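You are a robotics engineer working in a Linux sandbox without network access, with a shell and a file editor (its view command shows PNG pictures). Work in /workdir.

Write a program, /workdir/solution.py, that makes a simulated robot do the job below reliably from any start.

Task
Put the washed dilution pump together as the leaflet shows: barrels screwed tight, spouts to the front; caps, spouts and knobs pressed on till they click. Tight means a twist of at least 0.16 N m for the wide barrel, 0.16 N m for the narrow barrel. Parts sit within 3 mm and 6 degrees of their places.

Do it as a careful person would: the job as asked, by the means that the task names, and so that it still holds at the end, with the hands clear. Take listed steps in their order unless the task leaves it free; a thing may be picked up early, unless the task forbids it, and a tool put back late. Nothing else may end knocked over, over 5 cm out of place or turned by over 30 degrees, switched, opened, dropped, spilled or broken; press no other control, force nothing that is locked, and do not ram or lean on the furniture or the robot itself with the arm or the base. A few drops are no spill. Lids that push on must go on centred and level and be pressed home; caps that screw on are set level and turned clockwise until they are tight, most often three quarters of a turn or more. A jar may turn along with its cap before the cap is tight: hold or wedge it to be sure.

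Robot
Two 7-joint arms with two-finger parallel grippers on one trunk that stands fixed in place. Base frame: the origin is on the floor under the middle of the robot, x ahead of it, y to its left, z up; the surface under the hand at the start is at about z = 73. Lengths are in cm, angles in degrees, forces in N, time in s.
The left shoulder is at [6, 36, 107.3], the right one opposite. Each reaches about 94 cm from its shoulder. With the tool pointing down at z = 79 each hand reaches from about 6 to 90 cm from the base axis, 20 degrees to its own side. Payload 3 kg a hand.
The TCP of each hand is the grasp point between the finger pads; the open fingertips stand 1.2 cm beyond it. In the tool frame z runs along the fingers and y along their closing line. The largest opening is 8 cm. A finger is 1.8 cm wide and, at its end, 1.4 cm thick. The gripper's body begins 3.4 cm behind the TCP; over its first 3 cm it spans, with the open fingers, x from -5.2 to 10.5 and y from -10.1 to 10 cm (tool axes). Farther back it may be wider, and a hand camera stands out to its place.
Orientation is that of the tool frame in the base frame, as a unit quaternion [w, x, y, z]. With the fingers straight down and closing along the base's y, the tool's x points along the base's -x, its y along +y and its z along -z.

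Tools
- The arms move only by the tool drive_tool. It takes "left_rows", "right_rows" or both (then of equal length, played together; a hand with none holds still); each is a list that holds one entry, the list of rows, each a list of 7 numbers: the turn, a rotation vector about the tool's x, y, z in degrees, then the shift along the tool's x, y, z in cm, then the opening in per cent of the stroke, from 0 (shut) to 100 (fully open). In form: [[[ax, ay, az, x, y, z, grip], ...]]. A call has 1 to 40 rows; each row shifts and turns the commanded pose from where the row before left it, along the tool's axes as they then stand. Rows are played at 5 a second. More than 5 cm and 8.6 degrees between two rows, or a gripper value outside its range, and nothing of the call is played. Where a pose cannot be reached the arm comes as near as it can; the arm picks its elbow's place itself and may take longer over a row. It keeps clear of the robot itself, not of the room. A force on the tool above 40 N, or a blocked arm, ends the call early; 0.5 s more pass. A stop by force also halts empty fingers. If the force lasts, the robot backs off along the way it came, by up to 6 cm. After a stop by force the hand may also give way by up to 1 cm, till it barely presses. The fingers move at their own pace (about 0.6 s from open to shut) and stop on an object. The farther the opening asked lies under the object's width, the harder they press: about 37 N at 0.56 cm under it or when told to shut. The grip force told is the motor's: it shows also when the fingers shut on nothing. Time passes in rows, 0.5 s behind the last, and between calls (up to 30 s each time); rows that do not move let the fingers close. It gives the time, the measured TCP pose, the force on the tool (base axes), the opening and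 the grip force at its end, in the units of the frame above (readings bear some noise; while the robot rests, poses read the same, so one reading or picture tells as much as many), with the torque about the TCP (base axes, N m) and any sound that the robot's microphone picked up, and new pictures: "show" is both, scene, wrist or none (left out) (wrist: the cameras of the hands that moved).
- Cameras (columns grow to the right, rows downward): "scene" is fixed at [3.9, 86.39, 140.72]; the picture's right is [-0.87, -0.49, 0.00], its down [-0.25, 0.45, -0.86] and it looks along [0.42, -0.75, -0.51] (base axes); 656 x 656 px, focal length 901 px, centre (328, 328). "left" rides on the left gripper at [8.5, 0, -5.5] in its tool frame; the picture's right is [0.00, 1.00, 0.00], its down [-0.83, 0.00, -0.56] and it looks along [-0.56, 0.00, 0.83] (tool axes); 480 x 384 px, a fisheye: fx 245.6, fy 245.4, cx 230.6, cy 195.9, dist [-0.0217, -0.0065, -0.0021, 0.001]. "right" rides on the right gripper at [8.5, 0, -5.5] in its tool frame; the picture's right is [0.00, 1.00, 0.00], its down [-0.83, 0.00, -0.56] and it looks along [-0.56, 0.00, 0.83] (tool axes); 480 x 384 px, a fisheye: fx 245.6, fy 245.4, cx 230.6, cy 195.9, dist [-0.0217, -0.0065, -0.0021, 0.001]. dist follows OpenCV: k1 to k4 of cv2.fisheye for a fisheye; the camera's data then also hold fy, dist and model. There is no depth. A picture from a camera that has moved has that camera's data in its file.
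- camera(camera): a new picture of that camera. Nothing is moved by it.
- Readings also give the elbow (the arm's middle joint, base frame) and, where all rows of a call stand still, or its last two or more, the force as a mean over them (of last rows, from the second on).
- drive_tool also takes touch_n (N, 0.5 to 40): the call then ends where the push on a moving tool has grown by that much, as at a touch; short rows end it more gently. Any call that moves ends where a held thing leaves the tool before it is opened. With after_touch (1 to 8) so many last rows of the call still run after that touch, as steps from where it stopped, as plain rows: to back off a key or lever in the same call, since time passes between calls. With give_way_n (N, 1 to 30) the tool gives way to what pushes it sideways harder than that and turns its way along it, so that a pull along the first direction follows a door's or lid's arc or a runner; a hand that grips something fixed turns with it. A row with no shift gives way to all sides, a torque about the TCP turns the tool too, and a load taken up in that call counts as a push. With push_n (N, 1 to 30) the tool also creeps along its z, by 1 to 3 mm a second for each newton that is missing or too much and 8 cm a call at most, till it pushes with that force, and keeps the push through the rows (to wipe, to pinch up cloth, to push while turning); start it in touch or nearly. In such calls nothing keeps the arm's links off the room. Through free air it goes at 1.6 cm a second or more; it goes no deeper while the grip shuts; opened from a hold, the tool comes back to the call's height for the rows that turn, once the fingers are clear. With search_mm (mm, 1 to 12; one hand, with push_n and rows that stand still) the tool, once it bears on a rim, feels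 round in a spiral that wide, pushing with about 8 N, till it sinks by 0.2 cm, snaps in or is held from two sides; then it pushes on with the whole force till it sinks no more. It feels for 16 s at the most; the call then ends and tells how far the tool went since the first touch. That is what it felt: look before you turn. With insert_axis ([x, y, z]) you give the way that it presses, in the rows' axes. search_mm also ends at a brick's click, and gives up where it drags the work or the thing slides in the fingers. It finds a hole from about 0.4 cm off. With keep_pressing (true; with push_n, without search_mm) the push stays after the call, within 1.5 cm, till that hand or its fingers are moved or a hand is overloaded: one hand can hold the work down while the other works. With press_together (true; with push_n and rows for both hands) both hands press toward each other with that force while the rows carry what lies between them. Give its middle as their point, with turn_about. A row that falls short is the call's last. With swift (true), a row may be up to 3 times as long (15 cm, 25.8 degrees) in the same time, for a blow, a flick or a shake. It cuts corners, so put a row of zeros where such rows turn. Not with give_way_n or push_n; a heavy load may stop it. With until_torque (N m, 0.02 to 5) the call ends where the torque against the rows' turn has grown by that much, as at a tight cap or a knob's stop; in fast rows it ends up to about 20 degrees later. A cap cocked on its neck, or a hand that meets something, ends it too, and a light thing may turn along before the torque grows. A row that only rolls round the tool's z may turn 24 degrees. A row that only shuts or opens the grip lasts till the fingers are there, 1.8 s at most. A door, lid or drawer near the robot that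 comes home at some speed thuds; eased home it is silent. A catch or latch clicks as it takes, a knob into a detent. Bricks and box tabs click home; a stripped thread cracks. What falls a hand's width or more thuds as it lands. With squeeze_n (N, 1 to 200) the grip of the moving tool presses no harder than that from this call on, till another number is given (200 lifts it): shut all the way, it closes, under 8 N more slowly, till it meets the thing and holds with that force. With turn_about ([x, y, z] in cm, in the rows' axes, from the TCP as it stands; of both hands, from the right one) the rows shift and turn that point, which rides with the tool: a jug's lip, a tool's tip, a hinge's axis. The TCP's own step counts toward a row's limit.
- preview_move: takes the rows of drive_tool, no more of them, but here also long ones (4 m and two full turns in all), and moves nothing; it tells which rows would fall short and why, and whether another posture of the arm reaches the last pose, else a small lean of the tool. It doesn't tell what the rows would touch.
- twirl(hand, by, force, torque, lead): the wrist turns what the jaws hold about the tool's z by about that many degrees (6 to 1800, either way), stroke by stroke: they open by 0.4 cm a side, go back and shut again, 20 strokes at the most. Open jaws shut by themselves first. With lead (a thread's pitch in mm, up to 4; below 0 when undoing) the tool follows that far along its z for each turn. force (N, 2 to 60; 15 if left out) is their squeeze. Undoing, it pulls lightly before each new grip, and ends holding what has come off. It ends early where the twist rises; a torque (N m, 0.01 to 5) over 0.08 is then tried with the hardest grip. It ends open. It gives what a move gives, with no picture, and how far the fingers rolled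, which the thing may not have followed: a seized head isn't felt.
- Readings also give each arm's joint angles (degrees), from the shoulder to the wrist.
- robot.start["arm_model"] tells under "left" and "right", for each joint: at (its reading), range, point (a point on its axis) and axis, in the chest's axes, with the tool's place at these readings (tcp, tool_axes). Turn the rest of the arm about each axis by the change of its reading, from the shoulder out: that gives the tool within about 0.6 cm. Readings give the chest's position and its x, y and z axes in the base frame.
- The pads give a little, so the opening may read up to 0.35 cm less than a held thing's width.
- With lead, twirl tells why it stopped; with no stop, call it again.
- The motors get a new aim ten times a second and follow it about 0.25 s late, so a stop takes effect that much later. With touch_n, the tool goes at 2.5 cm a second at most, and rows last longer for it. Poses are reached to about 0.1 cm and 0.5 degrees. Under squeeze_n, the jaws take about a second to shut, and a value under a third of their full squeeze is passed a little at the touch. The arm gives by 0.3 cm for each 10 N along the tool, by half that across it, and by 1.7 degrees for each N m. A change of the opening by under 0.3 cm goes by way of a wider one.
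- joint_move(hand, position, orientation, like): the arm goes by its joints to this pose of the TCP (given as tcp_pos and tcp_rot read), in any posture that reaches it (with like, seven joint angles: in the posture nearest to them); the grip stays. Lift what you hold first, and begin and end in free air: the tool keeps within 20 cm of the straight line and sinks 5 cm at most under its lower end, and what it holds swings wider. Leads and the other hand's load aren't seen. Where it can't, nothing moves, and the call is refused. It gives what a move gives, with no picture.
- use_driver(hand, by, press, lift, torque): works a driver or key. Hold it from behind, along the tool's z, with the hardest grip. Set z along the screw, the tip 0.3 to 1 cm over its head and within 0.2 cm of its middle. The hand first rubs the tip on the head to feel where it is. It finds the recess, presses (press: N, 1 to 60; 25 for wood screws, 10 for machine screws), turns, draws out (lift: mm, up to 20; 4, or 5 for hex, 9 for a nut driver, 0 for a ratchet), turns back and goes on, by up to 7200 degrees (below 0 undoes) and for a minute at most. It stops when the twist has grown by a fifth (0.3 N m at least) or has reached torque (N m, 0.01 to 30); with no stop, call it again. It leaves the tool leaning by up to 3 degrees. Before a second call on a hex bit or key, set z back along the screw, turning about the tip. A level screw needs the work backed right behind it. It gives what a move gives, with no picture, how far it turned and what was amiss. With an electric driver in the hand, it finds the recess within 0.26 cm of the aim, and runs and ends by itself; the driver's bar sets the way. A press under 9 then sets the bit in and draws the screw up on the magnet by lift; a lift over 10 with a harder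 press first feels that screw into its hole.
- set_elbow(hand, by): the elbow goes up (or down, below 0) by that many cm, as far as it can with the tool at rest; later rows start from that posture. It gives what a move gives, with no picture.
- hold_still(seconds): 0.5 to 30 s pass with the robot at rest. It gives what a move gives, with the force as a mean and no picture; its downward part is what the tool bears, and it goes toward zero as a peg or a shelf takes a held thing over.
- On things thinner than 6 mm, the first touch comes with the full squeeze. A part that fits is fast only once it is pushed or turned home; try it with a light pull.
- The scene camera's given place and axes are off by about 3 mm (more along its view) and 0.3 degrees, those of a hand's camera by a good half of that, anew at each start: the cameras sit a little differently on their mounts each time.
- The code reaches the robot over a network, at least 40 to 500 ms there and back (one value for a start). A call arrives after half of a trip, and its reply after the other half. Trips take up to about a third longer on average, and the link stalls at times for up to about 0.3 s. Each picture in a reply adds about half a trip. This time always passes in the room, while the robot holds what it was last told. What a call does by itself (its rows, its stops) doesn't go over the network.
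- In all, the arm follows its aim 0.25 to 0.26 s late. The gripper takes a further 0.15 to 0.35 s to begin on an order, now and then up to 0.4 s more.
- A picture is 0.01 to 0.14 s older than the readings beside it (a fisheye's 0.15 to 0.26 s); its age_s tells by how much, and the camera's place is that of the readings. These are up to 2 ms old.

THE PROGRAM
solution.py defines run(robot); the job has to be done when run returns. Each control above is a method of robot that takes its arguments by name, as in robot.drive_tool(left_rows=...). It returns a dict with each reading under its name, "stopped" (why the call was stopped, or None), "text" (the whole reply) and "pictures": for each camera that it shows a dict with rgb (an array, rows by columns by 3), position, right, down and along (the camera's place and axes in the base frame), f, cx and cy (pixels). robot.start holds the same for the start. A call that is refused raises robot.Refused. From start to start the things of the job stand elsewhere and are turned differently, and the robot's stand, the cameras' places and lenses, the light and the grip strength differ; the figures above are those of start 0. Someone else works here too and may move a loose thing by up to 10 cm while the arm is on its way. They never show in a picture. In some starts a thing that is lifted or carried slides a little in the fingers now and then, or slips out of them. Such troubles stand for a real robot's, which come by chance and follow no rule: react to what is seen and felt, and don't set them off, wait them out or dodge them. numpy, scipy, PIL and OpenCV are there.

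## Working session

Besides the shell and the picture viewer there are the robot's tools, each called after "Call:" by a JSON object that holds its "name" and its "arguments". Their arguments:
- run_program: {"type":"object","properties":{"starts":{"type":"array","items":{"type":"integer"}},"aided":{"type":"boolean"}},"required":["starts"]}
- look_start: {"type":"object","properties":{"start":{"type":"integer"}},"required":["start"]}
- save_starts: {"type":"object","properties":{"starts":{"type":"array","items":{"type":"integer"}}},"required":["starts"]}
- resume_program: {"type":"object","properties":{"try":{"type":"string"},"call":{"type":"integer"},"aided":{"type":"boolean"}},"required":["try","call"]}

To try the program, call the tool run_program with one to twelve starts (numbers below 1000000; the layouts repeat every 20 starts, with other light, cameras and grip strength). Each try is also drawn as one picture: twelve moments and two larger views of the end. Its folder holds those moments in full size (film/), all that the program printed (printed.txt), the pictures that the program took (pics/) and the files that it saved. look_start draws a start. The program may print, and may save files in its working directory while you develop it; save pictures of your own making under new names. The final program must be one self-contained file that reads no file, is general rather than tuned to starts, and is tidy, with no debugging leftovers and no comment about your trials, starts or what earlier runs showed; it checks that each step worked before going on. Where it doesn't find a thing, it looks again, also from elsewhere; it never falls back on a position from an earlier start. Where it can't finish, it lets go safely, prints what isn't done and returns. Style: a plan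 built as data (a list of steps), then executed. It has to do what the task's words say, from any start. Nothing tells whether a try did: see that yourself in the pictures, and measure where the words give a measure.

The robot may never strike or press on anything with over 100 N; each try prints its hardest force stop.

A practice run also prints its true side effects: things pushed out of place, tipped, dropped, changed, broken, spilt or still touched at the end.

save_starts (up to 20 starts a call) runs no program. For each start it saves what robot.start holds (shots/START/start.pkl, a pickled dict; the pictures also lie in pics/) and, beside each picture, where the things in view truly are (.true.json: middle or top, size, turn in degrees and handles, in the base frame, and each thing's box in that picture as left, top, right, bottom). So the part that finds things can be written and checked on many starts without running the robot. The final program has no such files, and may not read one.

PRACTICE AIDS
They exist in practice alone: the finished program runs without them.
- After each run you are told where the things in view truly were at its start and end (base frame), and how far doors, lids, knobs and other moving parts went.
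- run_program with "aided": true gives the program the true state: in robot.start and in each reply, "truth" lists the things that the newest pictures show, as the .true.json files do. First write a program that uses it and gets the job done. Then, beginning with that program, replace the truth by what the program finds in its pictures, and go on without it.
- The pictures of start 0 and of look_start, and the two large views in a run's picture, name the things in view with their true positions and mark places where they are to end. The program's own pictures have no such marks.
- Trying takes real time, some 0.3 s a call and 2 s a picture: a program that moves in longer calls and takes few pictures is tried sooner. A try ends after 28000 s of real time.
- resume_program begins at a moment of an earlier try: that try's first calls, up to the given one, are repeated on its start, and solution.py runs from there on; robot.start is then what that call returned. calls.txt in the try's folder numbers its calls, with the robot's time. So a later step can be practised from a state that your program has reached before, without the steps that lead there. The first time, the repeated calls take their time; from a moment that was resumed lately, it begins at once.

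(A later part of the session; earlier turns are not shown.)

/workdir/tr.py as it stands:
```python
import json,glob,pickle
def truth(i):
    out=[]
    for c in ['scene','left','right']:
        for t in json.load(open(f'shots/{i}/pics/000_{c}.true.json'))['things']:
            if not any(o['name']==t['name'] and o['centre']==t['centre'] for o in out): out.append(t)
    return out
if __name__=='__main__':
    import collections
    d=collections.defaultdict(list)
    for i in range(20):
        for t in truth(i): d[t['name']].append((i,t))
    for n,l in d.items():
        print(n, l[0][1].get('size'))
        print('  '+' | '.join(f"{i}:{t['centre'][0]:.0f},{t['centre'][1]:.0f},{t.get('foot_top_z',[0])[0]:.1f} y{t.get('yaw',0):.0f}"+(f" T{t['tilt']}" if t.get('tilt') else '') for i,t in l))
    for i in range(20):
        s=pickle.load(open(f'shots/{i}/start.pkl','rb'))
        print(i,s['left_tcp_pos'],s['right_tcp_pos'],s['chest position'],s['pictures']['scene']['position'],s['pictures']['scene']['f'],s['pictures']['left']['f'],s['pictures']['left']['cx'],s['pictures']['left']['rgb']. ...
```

View /workdir/v/scene2.png

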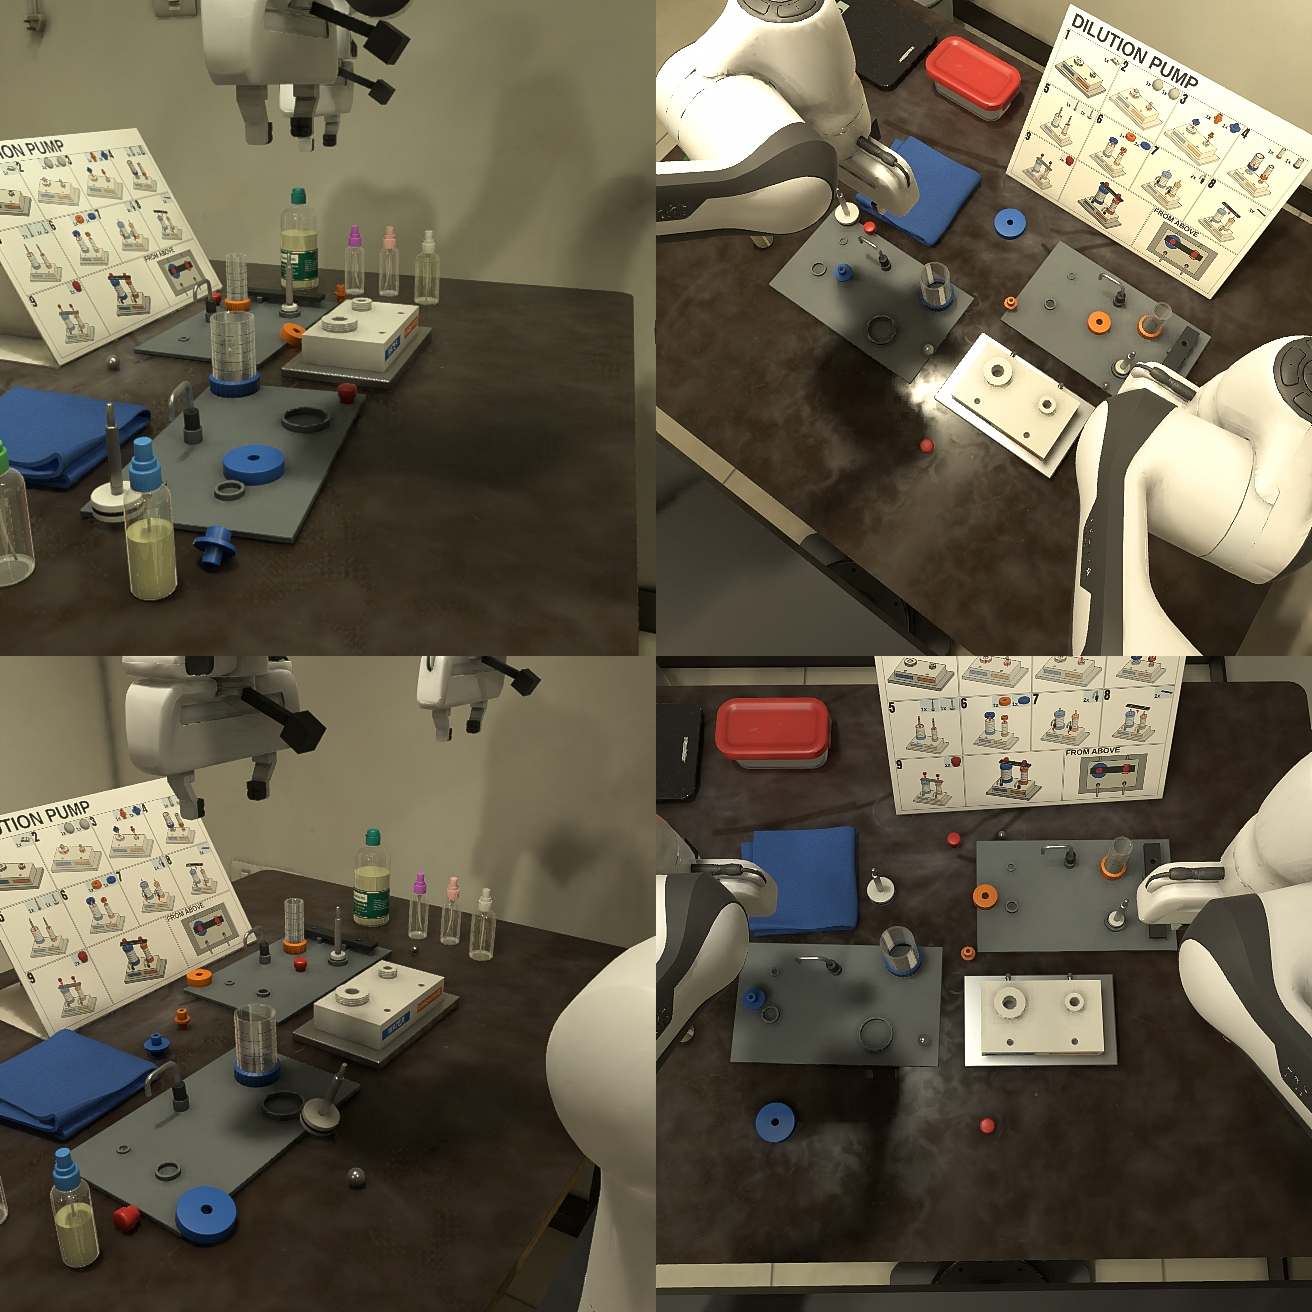

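View /workdir/v/scene3.png

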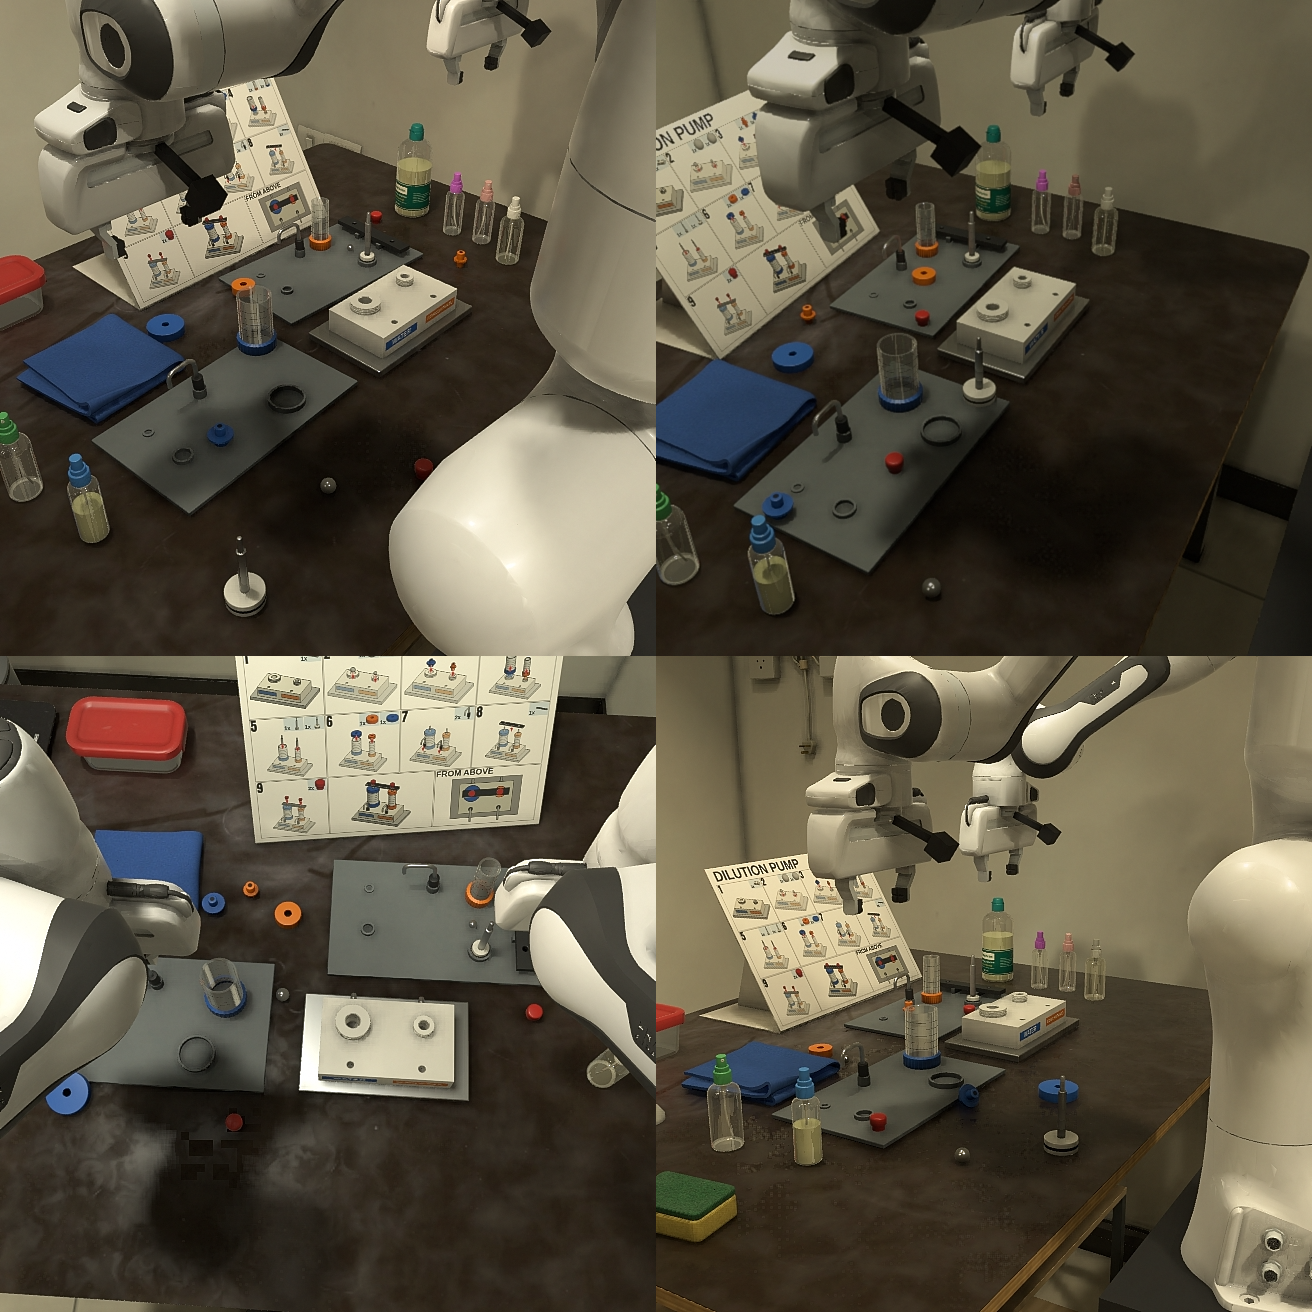

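View /workdir/v/scene4.png

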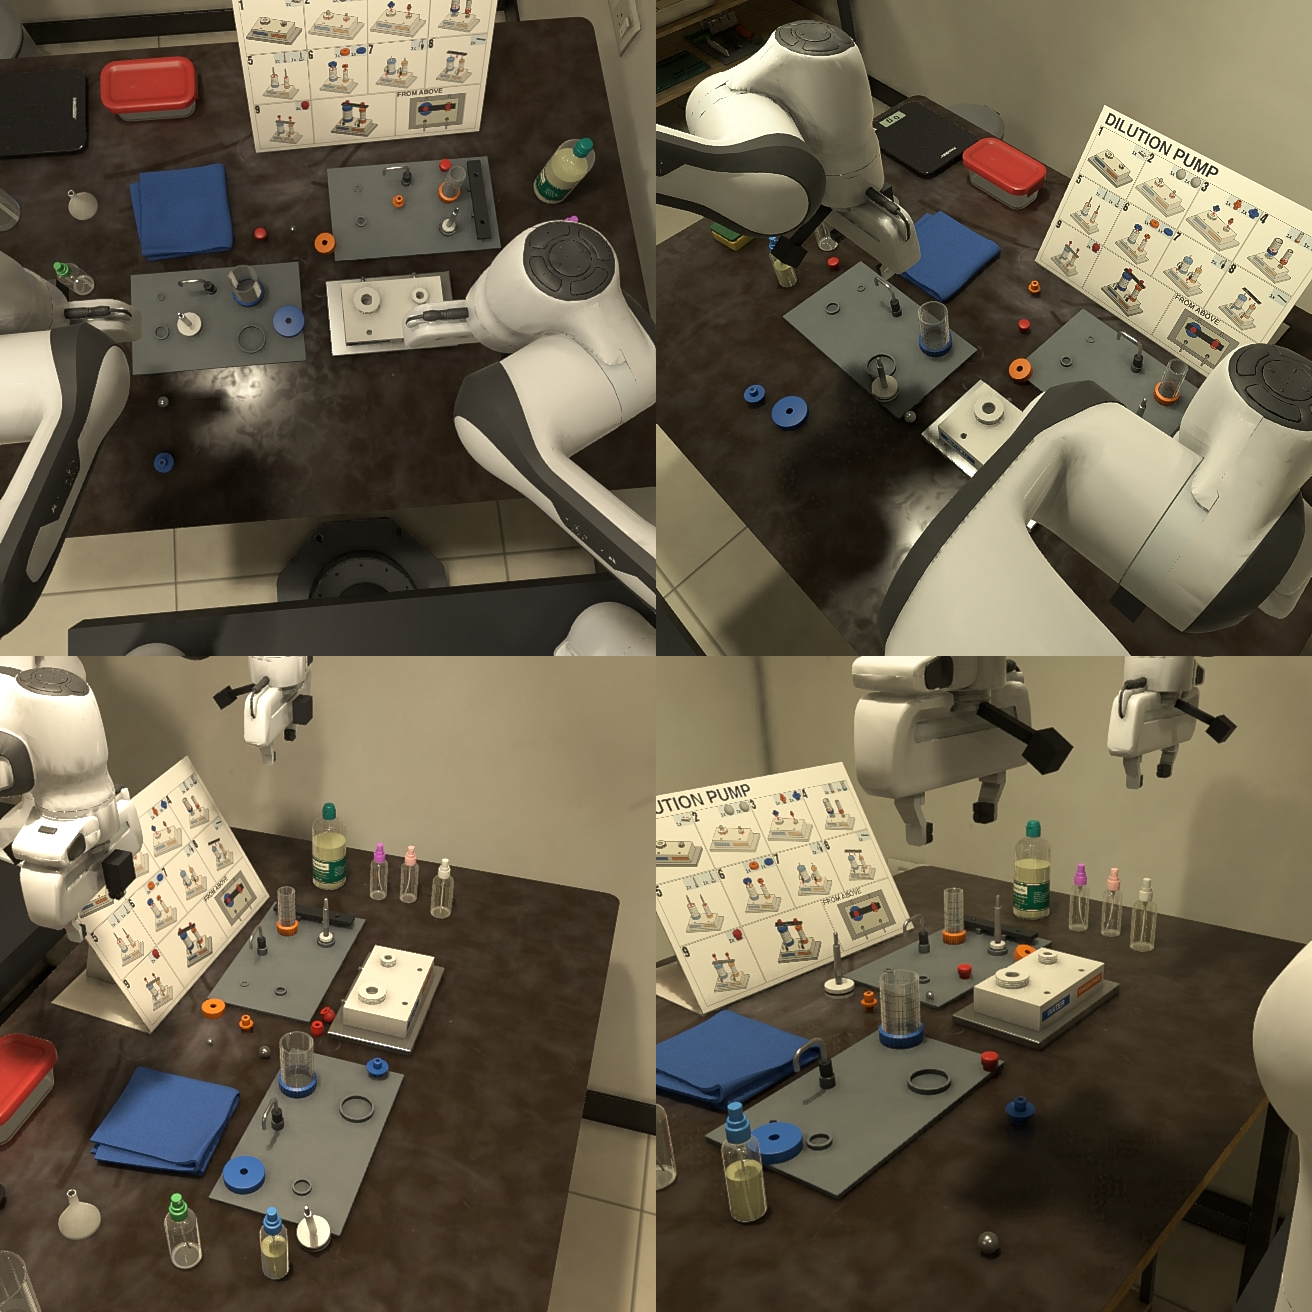

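Call:
{"name": "look_start", "arguments": {"start": 18}}

```text
clock: 0.0
left_tcp_pos: [56.68, 30.8, 106.66]
left_tcp_rot: [0.0, 0.0, 1.0, 0.0]
left_ft_force: [-0.8, -0.6, -0.4]
left_ft_torque: [0.02, -0.02, 0.0]
left_opening: 8.02
left_grip_force: 0.1
left_joint angles: [2.5, -6.1, 3.3, 126.4, 0.4, 59.7, 5.5]
left_elbow: [10.89, 35.35, 139.65]
right_tcp_pos: [53.31, -20.91, 106.77]
right_tcp_rot: [0.0, 0.0, 1.0, 0.0]
right_ft_force: [-0.3, -0.2, -0.3]
right_ft_torque: [0.0, 0.0, 0.0]
right_opening: 7.99
right_grip_force: 0.0
right_joint angles: [12.2, -8.4, 5.3, 128.7, 0.9, 59.6, 17.0]
right_elbow: [9.27, -34.68, 139.88]
chest position: [0.01, -0.01, 107.32]
chest axes: [[1.0, 0.0, 0.0], [0.0, 1.0, 0.0], [0.0, 0.0, 1.0]]
pictures: runs/002_start18/pics/000_scene.png, runs/002_start18/pics/000_right.png, runs/002_start18/pics/000_left.png
```

```bash
cd /workdir; python3 -c "
import cv2, numpy as np
ims=[cv2.imread(f'shots/{i}/pics/000_{c}.png') for i in (18,16,8) for c in ('right','left')]
cv2.imwrite('v/a.png', cv2.resize(np.vstack([np.hstack(ims[:2]),np.hstack(ims[2:4]),np.hstack(ims[4:])]),None,fx=1.25,fy=1.25,interpolation=cv2.INTER_CUBIC))
"; python3 -c "import mujoco; print(mujoco.__version__)"; ls -la . pics
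```

```text
3.10.0
.:
total 32
drwxr-xr-x  7 agent agent 4096 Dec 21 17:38 .
drwxr-xr-x 22 root  root  4096 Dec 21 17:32 ..
drwxr-xr-x  2 agent agent 4096 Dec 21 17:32 pics
drwxr-xr-x  3 agent agent 4096 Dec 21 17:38 runs
drwxr-xr-x 22 agent agent 4096 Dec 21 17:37 shots
drwxr-xr-x  3 agent agent 4096 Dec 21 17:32 start0
-rw-r--r--  1 agent agent 1013 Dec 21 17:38 tr.py
drwxr-xr-x  2 agent agent 4096 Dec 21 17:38 v

pics:
total 8
drwxr-xr-x 2 agent agent 4096 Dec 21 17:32 .
drwxr-xr-x 7 agent agent 4096 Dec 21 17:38 ..
```

View /workdir/v/a.png

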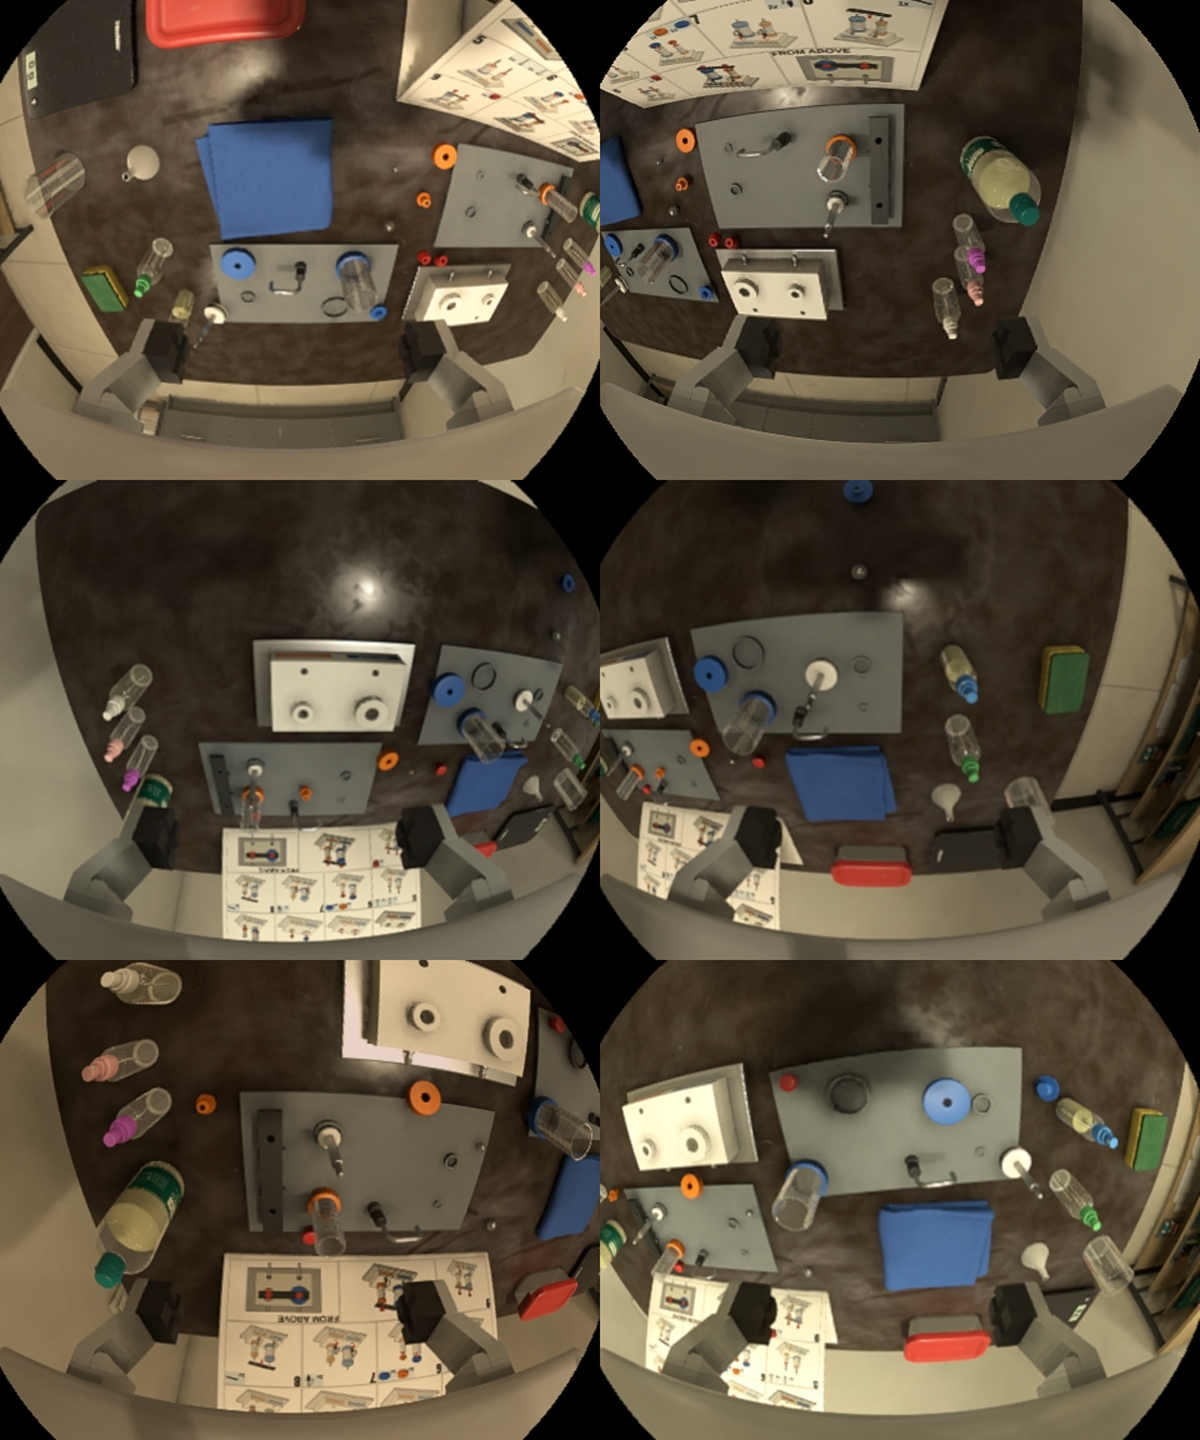

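View /workdir/runs/002_start18/pics/000_scene.png

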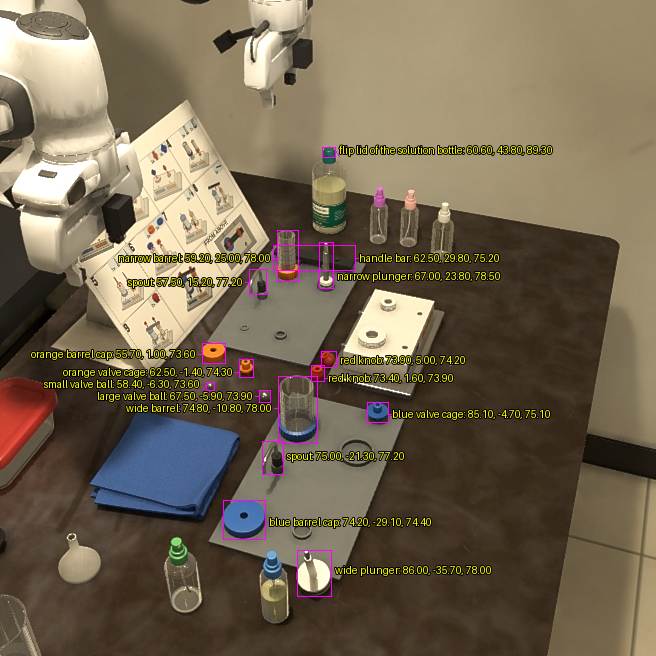

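```bash
cd /workdir; python3 -c "
import cv2, numpy as np
a=cv2.imread('shots/14/pics/000_scene.png')[0:190,220:570]
b=cv2.imread('shots/5/pics/000_scene.png')[0:260,320:656]
cv2.imwrite('v/a.png', np.vstack([cv2.resize(a,(1344,730),interpolation=cv2.INTER_CUBIC),cv2.resize(b,(1344,1040),interpolation=cv2.INTER_CUBIC)]))
"
```

```text
(no output)
```

View /workdir/v/a.png

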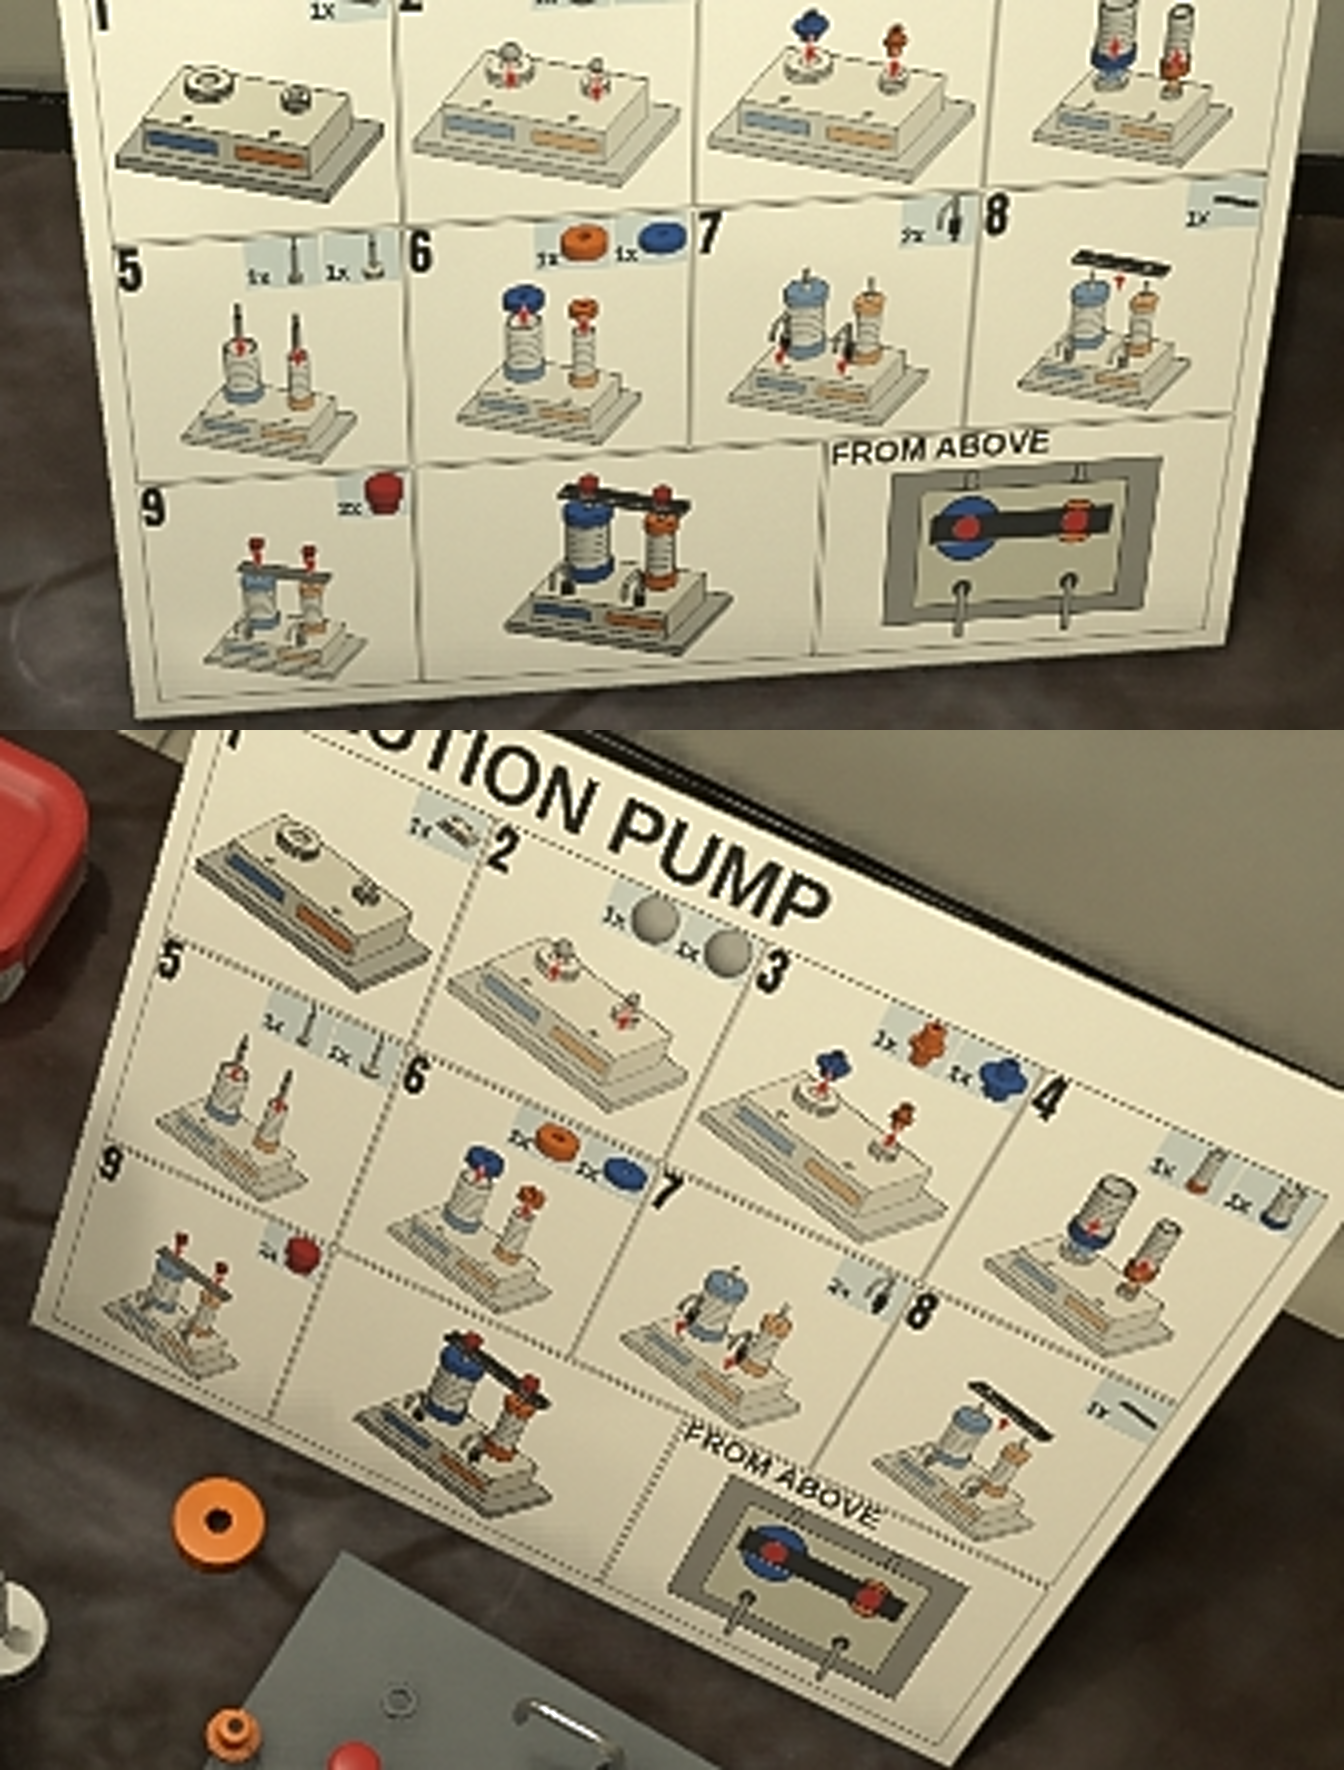

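```bash
cd /workdir; cat > solution.py <<'E'
import os, sys, time, pickle
import numpy as np
from scipy.spatial.transform import Rotation as Rot

def pose(r,h):
    q=r[h+'_tcp_rot']; return np.array(r[h+'_tcp_pos']), Rot.from_quat([q[1],q[2],q[3],q[0]]).as_matrix()
DOWN=np.diag([-1.,1,-1])
def ori(yaw,pitch=0): return Rot.from_euler('z',yaw,degrees=True).as_matrix()@DOWN@Rot.from_euler('y',pitch,degrees=True).as_matrix()
def run(robot):
    print(os.getcwd(), os.listdir('.'), os.path.exists('/workdir/tr.py'), os.cpu_count(), sys.version)
    print([k for k in robot.start], robot.start.get('truth'))
    st={'r':robot.start}; shots=[]
    def go(h,p,R,g=100,**k):
        p0,R0=pose(st['r'],h); rv=Rot.from_matrix(R0.T@R).as_rotvec()
        n=max(1,int(np.ceil(max(np.linalg.norm(np.array(p)-p0)/3,np.degrees(np.linalg.norm(rv))/8))))
        rows=[]
        for i in range(n):
            Ri=R0@Rot.from_rotvec(rv*i/n).as_matrix()
            rows.append([*np.degrees(rv/n),*(Ri.T@(np.array(p)-p0)/n),g])
        t=time.time()
        st['r']=r=robot.drive_tool(**{h+'_rows':[[[float(x) for x in w] for w in rows]]},**k)
        p1,R1=pose(r,h)
        print(n,'err',np.round(p1-p,2),np.round(np.degrees(Rot.from_matrix(R1@R.T).as_rotvec()),2),r['stopped'],r['clock'],r[h+'_joint angles'],round(time.time()-t,1))
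        if k.get('show'): shots.append({a:b for a,b in r.items()})
        return r
    def look(h,target,yaw,dist,pitch=0):
        R=ori(yaw,pitch); cam=np.array([8.5,0,-5.5]); al=np.array([-.56,0,.83])
        p=np.array(target)-R@(cam+al*dist)
        return go(h,p,R,show='wrist')
    r=look('right',[51,-8,78],0,20,-20); print(r['text']); print(r.keys())
    look('right',[51,-8,78],0,14,0)
    look('right',[51,-8,78],-90,14,0)
    look('right',[51,-8,78],60,14,0)
    look('right',[70,-18,78],0,22,0)
    look('right',[72,-4,75],0,16,0)
    look('right',[77,-10,77],0,16,0)
    go('right',[50,-25,100],ori(0))
    look('left',[60,20,78],0,18,0)
    look('left',[38,8,76],0,18,0)
    look('left',[30,14,74],0,14,0)
    look('left',[70,12,74],0,16,0)
    print(robot.camera(camera='left')['text'])
    pickle.dump(shots,open('shots.pkl','wb'))
E
```

```text
(no output)
```

Call:
{"name": "run_program", "arguments": {"starts": [0], "aided": true}}

```text
start 0: the program ran to its end; ended at 34 s after 13 calls; force stops 0; side effects: none; picture: runs/003_start0/film.png
truly, at the start (base frame, cm): large valve ball middle [28.8, 16.4, 73.9], turned -174.0 degrees; blue valve cage middle [41.3, 9.0, 74.3], turned 38.0 degrees; wide plunger middle [34.2, 4.6, 77.7], turned -109.0 degrees; small valve ball middle [65.4, -14.4, 74.4], turned 41.0 degrees; orange valve cage middle [77.5, 8.5, 74.3], turned -55.0 degrees; narrow plunger middle [67.7, -18.0, 78.5], turned 176.0 degrees; handle bar middle [71.7, -24.3, 75.2], turned 176.0 degrees; wide barrel middle [59.5, 14.8, 78.0], turned -106.0 degrees; blue barrel cap middle [70.0, 16.5, 73.6], turned -97.0 degrees; spout middle [60.0, 26.3, 77.2], turned 180.0 degrees; red knob middle [55.2, 41.9,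 73.9], turned 101.0 degrees; narrow barrel middle [76.2, -18.6, 78.0], turned 176.0 degrees; orange barrel cap middle [69.8, 1.2, 74.4], turned 45.0 degrees; spout middle [77.8, -10.1, 77.2], turned 176.0 degrees; red knob middle [69.0, -5.1, 74.7], turned 109.0 degrees; white spray button middle [51.2, -35.5, 83.9], slid to -0.0 (shut 0.0, open 0.5)
truly, at the end (base frame, cm): large valve ball middle [28.8, 16.4, 73.9], turned -174.0 degrees; blue valve cage middle [41.3, 9.0, 74.3], turned 38.0 degrees; wide plunger middle [34.2, 4.6, 77.7], turned -109.0 degrees; small valve ball middle [65.4, -14.4, 74.4], turned 41.0 degrees; orange valve cage middle [77.5, 8.5, 74.3], turned -55.0 degrees; narrow plunger middle [67.7, -18.0, 78.5], turned 176.0 degrees; handle bar middle [71.7, -24.3, 75.2], turned 176.0 degrees; wide barrel middle [65.6, 14.2, 77.8], turned 156.0 degrees; blue barrel cap middle [70.0, 16.5, 73.6], turned -97.0 degrees; spout middle [60.0, 26.3, 77.2], turned 180.0 degrees; red knob middle [55.2, 41.9, 73.9], turned 101.0 degrees; narrow barrel middle [76.2, -18.6, 78.0], turned 176.0 degrees; orange barrel cap middle [69.8, 1.2, 74.4], turned 45.0 degrees; spout middle [77.8, -10.1, 77.2], turned 176.0 degrees; red knob middle [69.0, -5.1, 74.7], turned 109.0 degrees; folded duster middle [74.9, 28.5, 74.1]
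truly, parts that move: white spray button slides from 0 (shut) to 5 (open) mm: -0 at the start, -0 to -0 on the way, -0 at the end
oves': 'slides', 'axis': [0.0, 0.0, -1.0], 'now': -0.0, 'shut_open': [0.0, 0.5]}]
6 err [-0.21  0.05  0.14] [ 0.11 -0.15  0.02] None 1.9 [20.1, 6.9, 12.2, 147.4, -54.7, 14.6, 83.9] 2.7
clock: 1.9
left_tcp_pos: [54.33, 22.83, 108.56]
left_tcp_rot: [0.0, 0.0, 1.0, 0.0]
left_ft_force: [-0.7, -0.6, 0.0]
left_ft_torque: [0.0, 0.02, 0.0]
left_opening: 8.02
left_grip_force: 0.1
left_joint angles: [8.4, -8.6, 6.5, 126.2, 1.1, 62.3, 14.3]
left_elbow: [9.18, 34.31, 139.84]
right_tcp_pos: [44.46, -7.95, 87.65]
right_tcp_rot: [0.175, 0.0, 0.985, 0.001]
right_ft_force: [0.0, 0.2, -0.2]
right_ft_torque: [0.01, 0.02, 0.04]
right_opening: 7.99
right_grip_force: 0.0
right_joint angles: [20.1, 6.9, 12.2, 147.4, -54.7, 14.6, 83.9]
right_elbow: [16.35, -30.25, 137.79]
right joints allow a turn about the tool's z of: [30.0, -300.0]
chest position: [-0.02, -0.02, 107.3]
chest axes: [[1.0, 0.0001, 0.0002], [-0.0001, 1.0, 0.0001], [-0.0002, -0.0001, 1.0]]
dict_keys(['stopped', 'text', 'clock', 'left_tcp_pos', 'left_tcp_rot', 'left_ft_force', 'left_ft_torque', 'left_opening', 'left_grip_force', 'left_joint angles', 'left_elbow', 'right_tcp_pos', 'right_tcp_rot', 'right_ft_force', 'right_ft_torque', 'right_opening', 'right_grip_force', 'right_joint angles', 'right_elbow', "right joints allow a turn about the tool's z of", 'chest position', 'chest axes', 'truth', 'pictures'])
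3 err [0.13 0.07 0.02] [-0.11  0.34  0.23] None 3.5 [6.8, 22.3, 23.5, 129.3, -16.6, 31.5, 42.8] 2.2
12 err [ 0.15 -0.08 -0.23] [-0.24 -0.24 -0.08] None 7.6 [37.4, 19.5, -5.9, 132.0, 3.5, 28.5, 118.9] 5.0
19 err [-0.04 -0.1   0.03] [ 0.06 -0.1  -0.1 ] None 13.1 [10.9, 21.4, 20.1, 130.1, -14.4, 30.4, -17.6] 6.0
8 err [-0.18  0.13 -0.13] [ 0.23  0.23 -0.23] None 15.6 [9.8, 25.2, 7.5, 109.6, -4.1, 45.7, 19.6] 3.7
6 err [ 0.17 -0.13 -0.01] [-0.34 -0.23  0.46] None 17.7 [20.6, 49.7, 6.9, 80.1, -7.3, 50.6, 29.4] 2.9
3 err [-0.21  0.13 -0.12] [0.34 0.   0.  ] None 19.2 [15.6, 51.9, 6.7, 72.9, -6.0, 55.4, 23.2] 2.5
12 err [0.32 0.14 0.31] [0.   0.11 0.  ] None 23.3 [7.4, -10.3, 6.7, 141.0, 1.6, 49.4, 12.9] 3.4
8 err [ 0.05 -0.11 -0.25] [ 0.    0.11 -0.11] None 25.7 [10.1, 18.0, 6.8, 127.6, -3.7, 34.7, 19.6] 3.0
9 err [ 0.1   0.05 -0.04] [ 0.   -0.11  0.  ] None 28.4 [25.0, 3.6, 17.0, 153.8, -3.0, 22.7, 44.7] 4.2
4 err [-0.21 -0.03  0.23] [-0.11 -0.11  0.  ] None 30.1 [25.5, 5.3, 13.8, 167.5, -9.7, 7.4, 48.8] 2.6
14 err [-0.02  0.15 -0.17] [ 0.    0.11 -0.11] None 33.8 [13.6, 42.3, 7.8, 95.9, -7.7, 42.5, 25.1] 5.6
taken
```

```bash
cd /workdir; ls runs/003_start0 runs/003_start0/pics | head -50; head -c 700 runs/003_start0/printed.txt; cat runs/003_start0/calls.txt | cut -c1-200; cat > mont.py <<'E'
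import sys,cv2,numpy as np
def mont(ims,cols,scale=1,out='v/a.png'):
    ims=[cv2.resize(i,None,fx=scale,fy=scale,interpolation=cv2.INTER_CUBIC) for i in ims]
    h=max(i.shape[0] for i in ims);w=max(i.shape[1] for i in ims)
    rows=-(-len(ims)//cols); M=np.zeros((rows*h,cols*w,3),np.uint8)
    for k,i in enumerate(ims): M[k//cols*h:k//cols*h+i.shape[0],k%cols*w:k%cols*w+i.shape[1]]=i
    cv2.imwrite(out,M)
if __name__=='__main__':
    mont([cv2.imread(f) for f in sys.argv[3:]],int(sys.argv[1]),float(sys.argv[2]))
E
python3 mont.py 3 1 $(ls runs/003_start0/pics/*.png | grep -v 000_)
```

```text
runs/003_start0:
calls.txt
film
film.png
pics
printed.txt
shots.pkl
solution.py

runs/003_start0/pics:
000_left.json
000_left.png
000_right.json
000_right.png
000_scene.json
000_scene.png
001_right.json
001_right.png
002_right.json
002_right.png
003_right.json
003_right.png
005_right.json
005_right.png
007_right.json
007_right.png
008_right.json
008_right.png
009_right.json
009_right.png
012_left.json
012_left.png
014_left.json
014_left.png
015_left.json
015_left.png
016_left.json
016_left.png
018_left.json
018_left.png
/workdir/runs/003_start0 ['.link', 'solution.py', 'printed.txt', 'pics'] True 2 3.13.15 (main, Aug  5 2026, 12:25:43) [GCC 15.3.0]
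['stopped', 'text', 'clock', 'left_tcp_pos', 'left_tcp_rot', 'left_ft_force', 'left_ft_torque', 'left_opening', 'left_grip_force', 'left_joint angles', 'left_elbow', 'right_tcp_pos', 'right_tcp_rot', 'right_ft_force', 'right_ft_torque', 'right_opening', 'right_grip_force', 'right_joint angles', 'right_elbow', 'chest position', 'chest axes', 'truth', 'pictures', 'arm_model'] [{'name': 'large valve ball', 'centre': [28.8, 16.4, 73.9], 'size': [1.8, 1.8, 1.8], 'yaw': -174.0, 'tilt': 0, 'foot_top_z': [73.0, 74.8]}, {'name': 'blue valve cage', 'centre': [41.3, 9.0, 741 1.9 s drive_tool
2 3.5 s drive_tool
3 7.6 s drive_tool
4 13.1 s drive_tool
5 15.6 s drive_tool
6 17.7 s drive_tool
7 19.2 s drive_tool
8 23.3 s drive_tool
9 25.7 s drive_tool
10 28.4 s drive_tool
11 30.1 s drive_tool
12 33.8 s drive_tool
13 34.2 s camera
```

View /workdir/v/a.png

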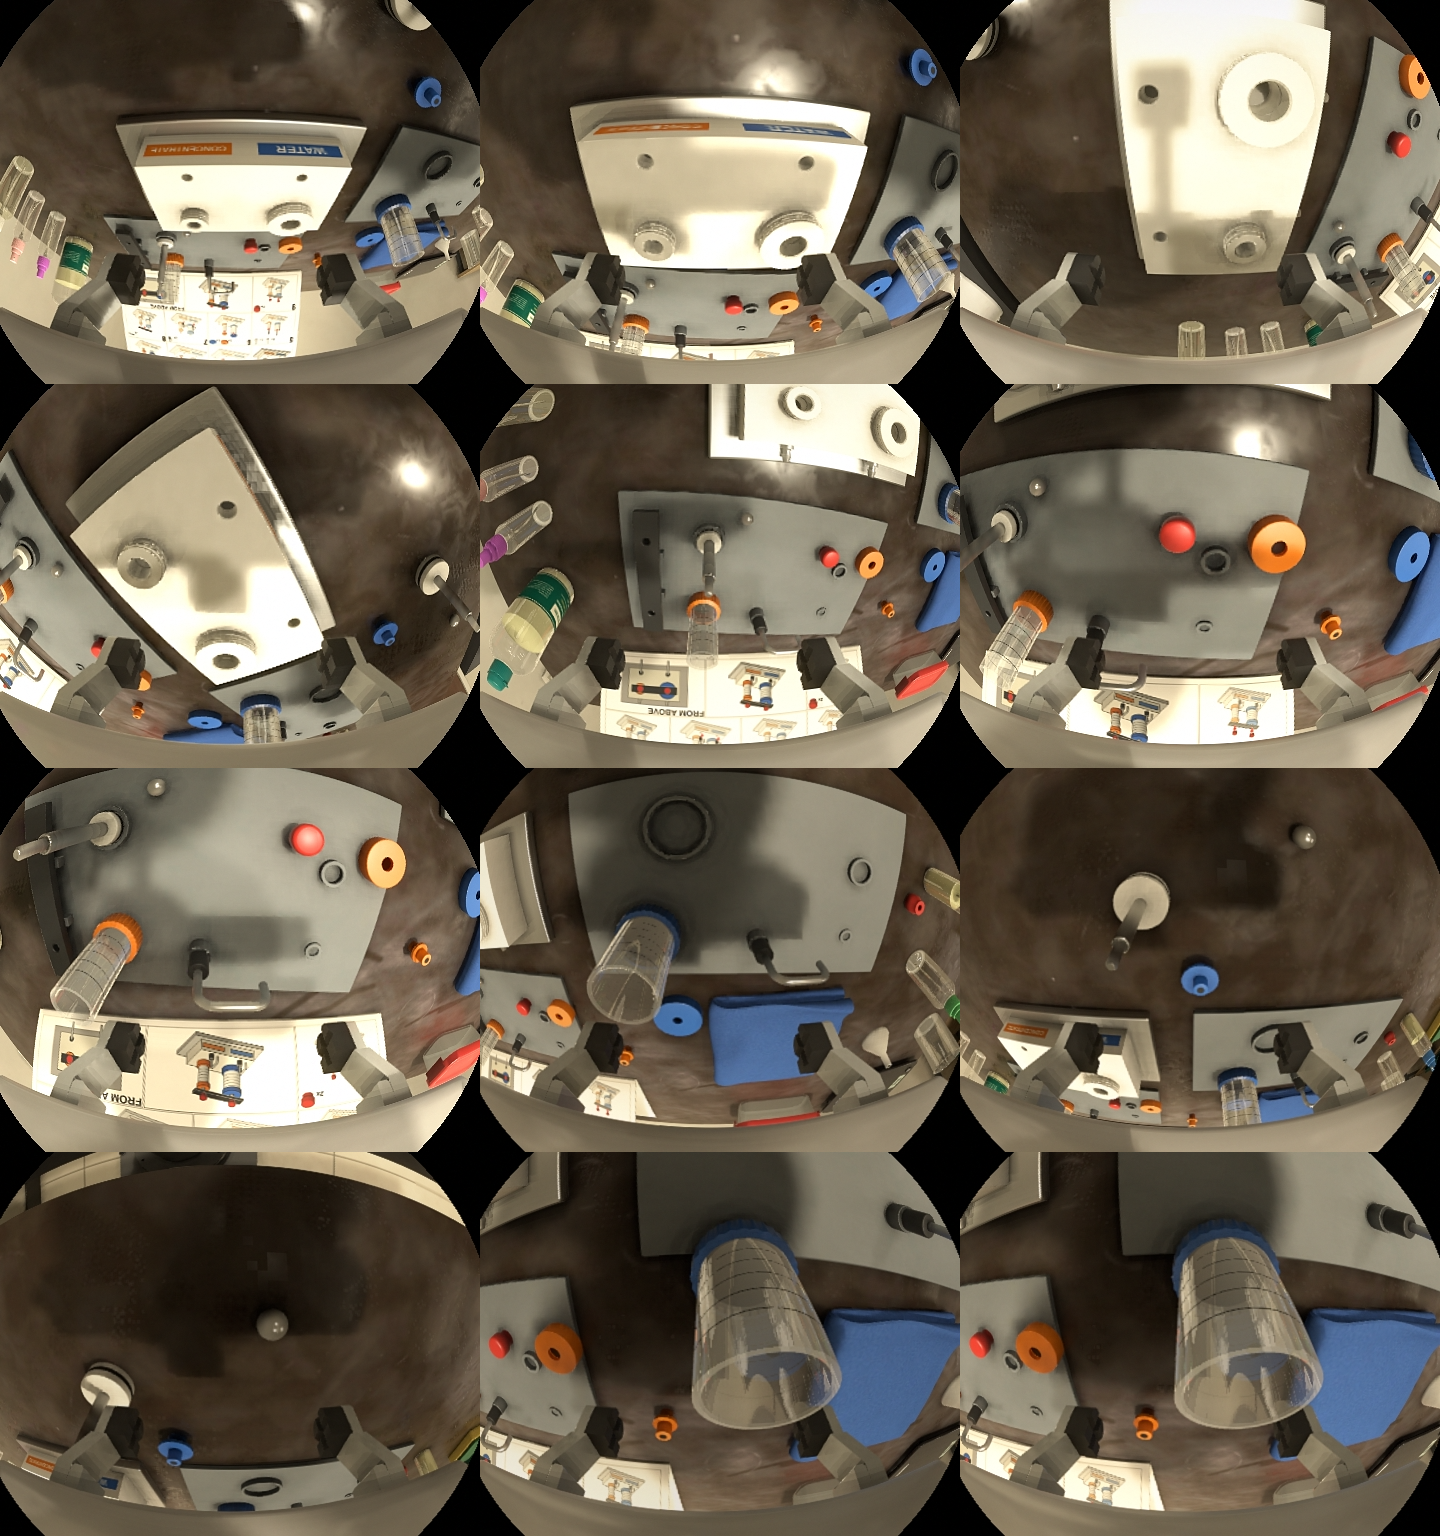

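```bash
cd /workdir; python3 -c "
import cv2,json,numpy as np
from mont import mont
ims=[]
def crop(s,name,k=0,pad=6,S=420):
    t=[t for t in json.load(open(f'shots/{s}/pics/000_scene.true.json'))['things'] if t['name']==name][k]
    l,tp,r,b=t['box'];c=((l+r)//2,(tp+b)//2);h=max(r-l,b-tp)//2+pad
    im=cv2.imread(f'shots/{s}/pics/000_scene.png');im=cv2.getRectSubPix(im,(2*h,2*h),c)
    im=(255*(im/255.)**0.7).astype(np.uint8)
    ims.append(cv2.resize(im,(S,S),interpolation=cv2.INTER_CUBIC))
crop(8,'blue valve cage');crop(4,'blue valve cage');crop(19,'orange valve cage');crop(8,'red knob');crop(8,'wide plunger');crop(8,'spout');crop(8,'wide barrel');crop(8,'narrow barrel');crop(4,'blue barrel cap')
mont(ims,3)
"
```

```text
(no output)
```

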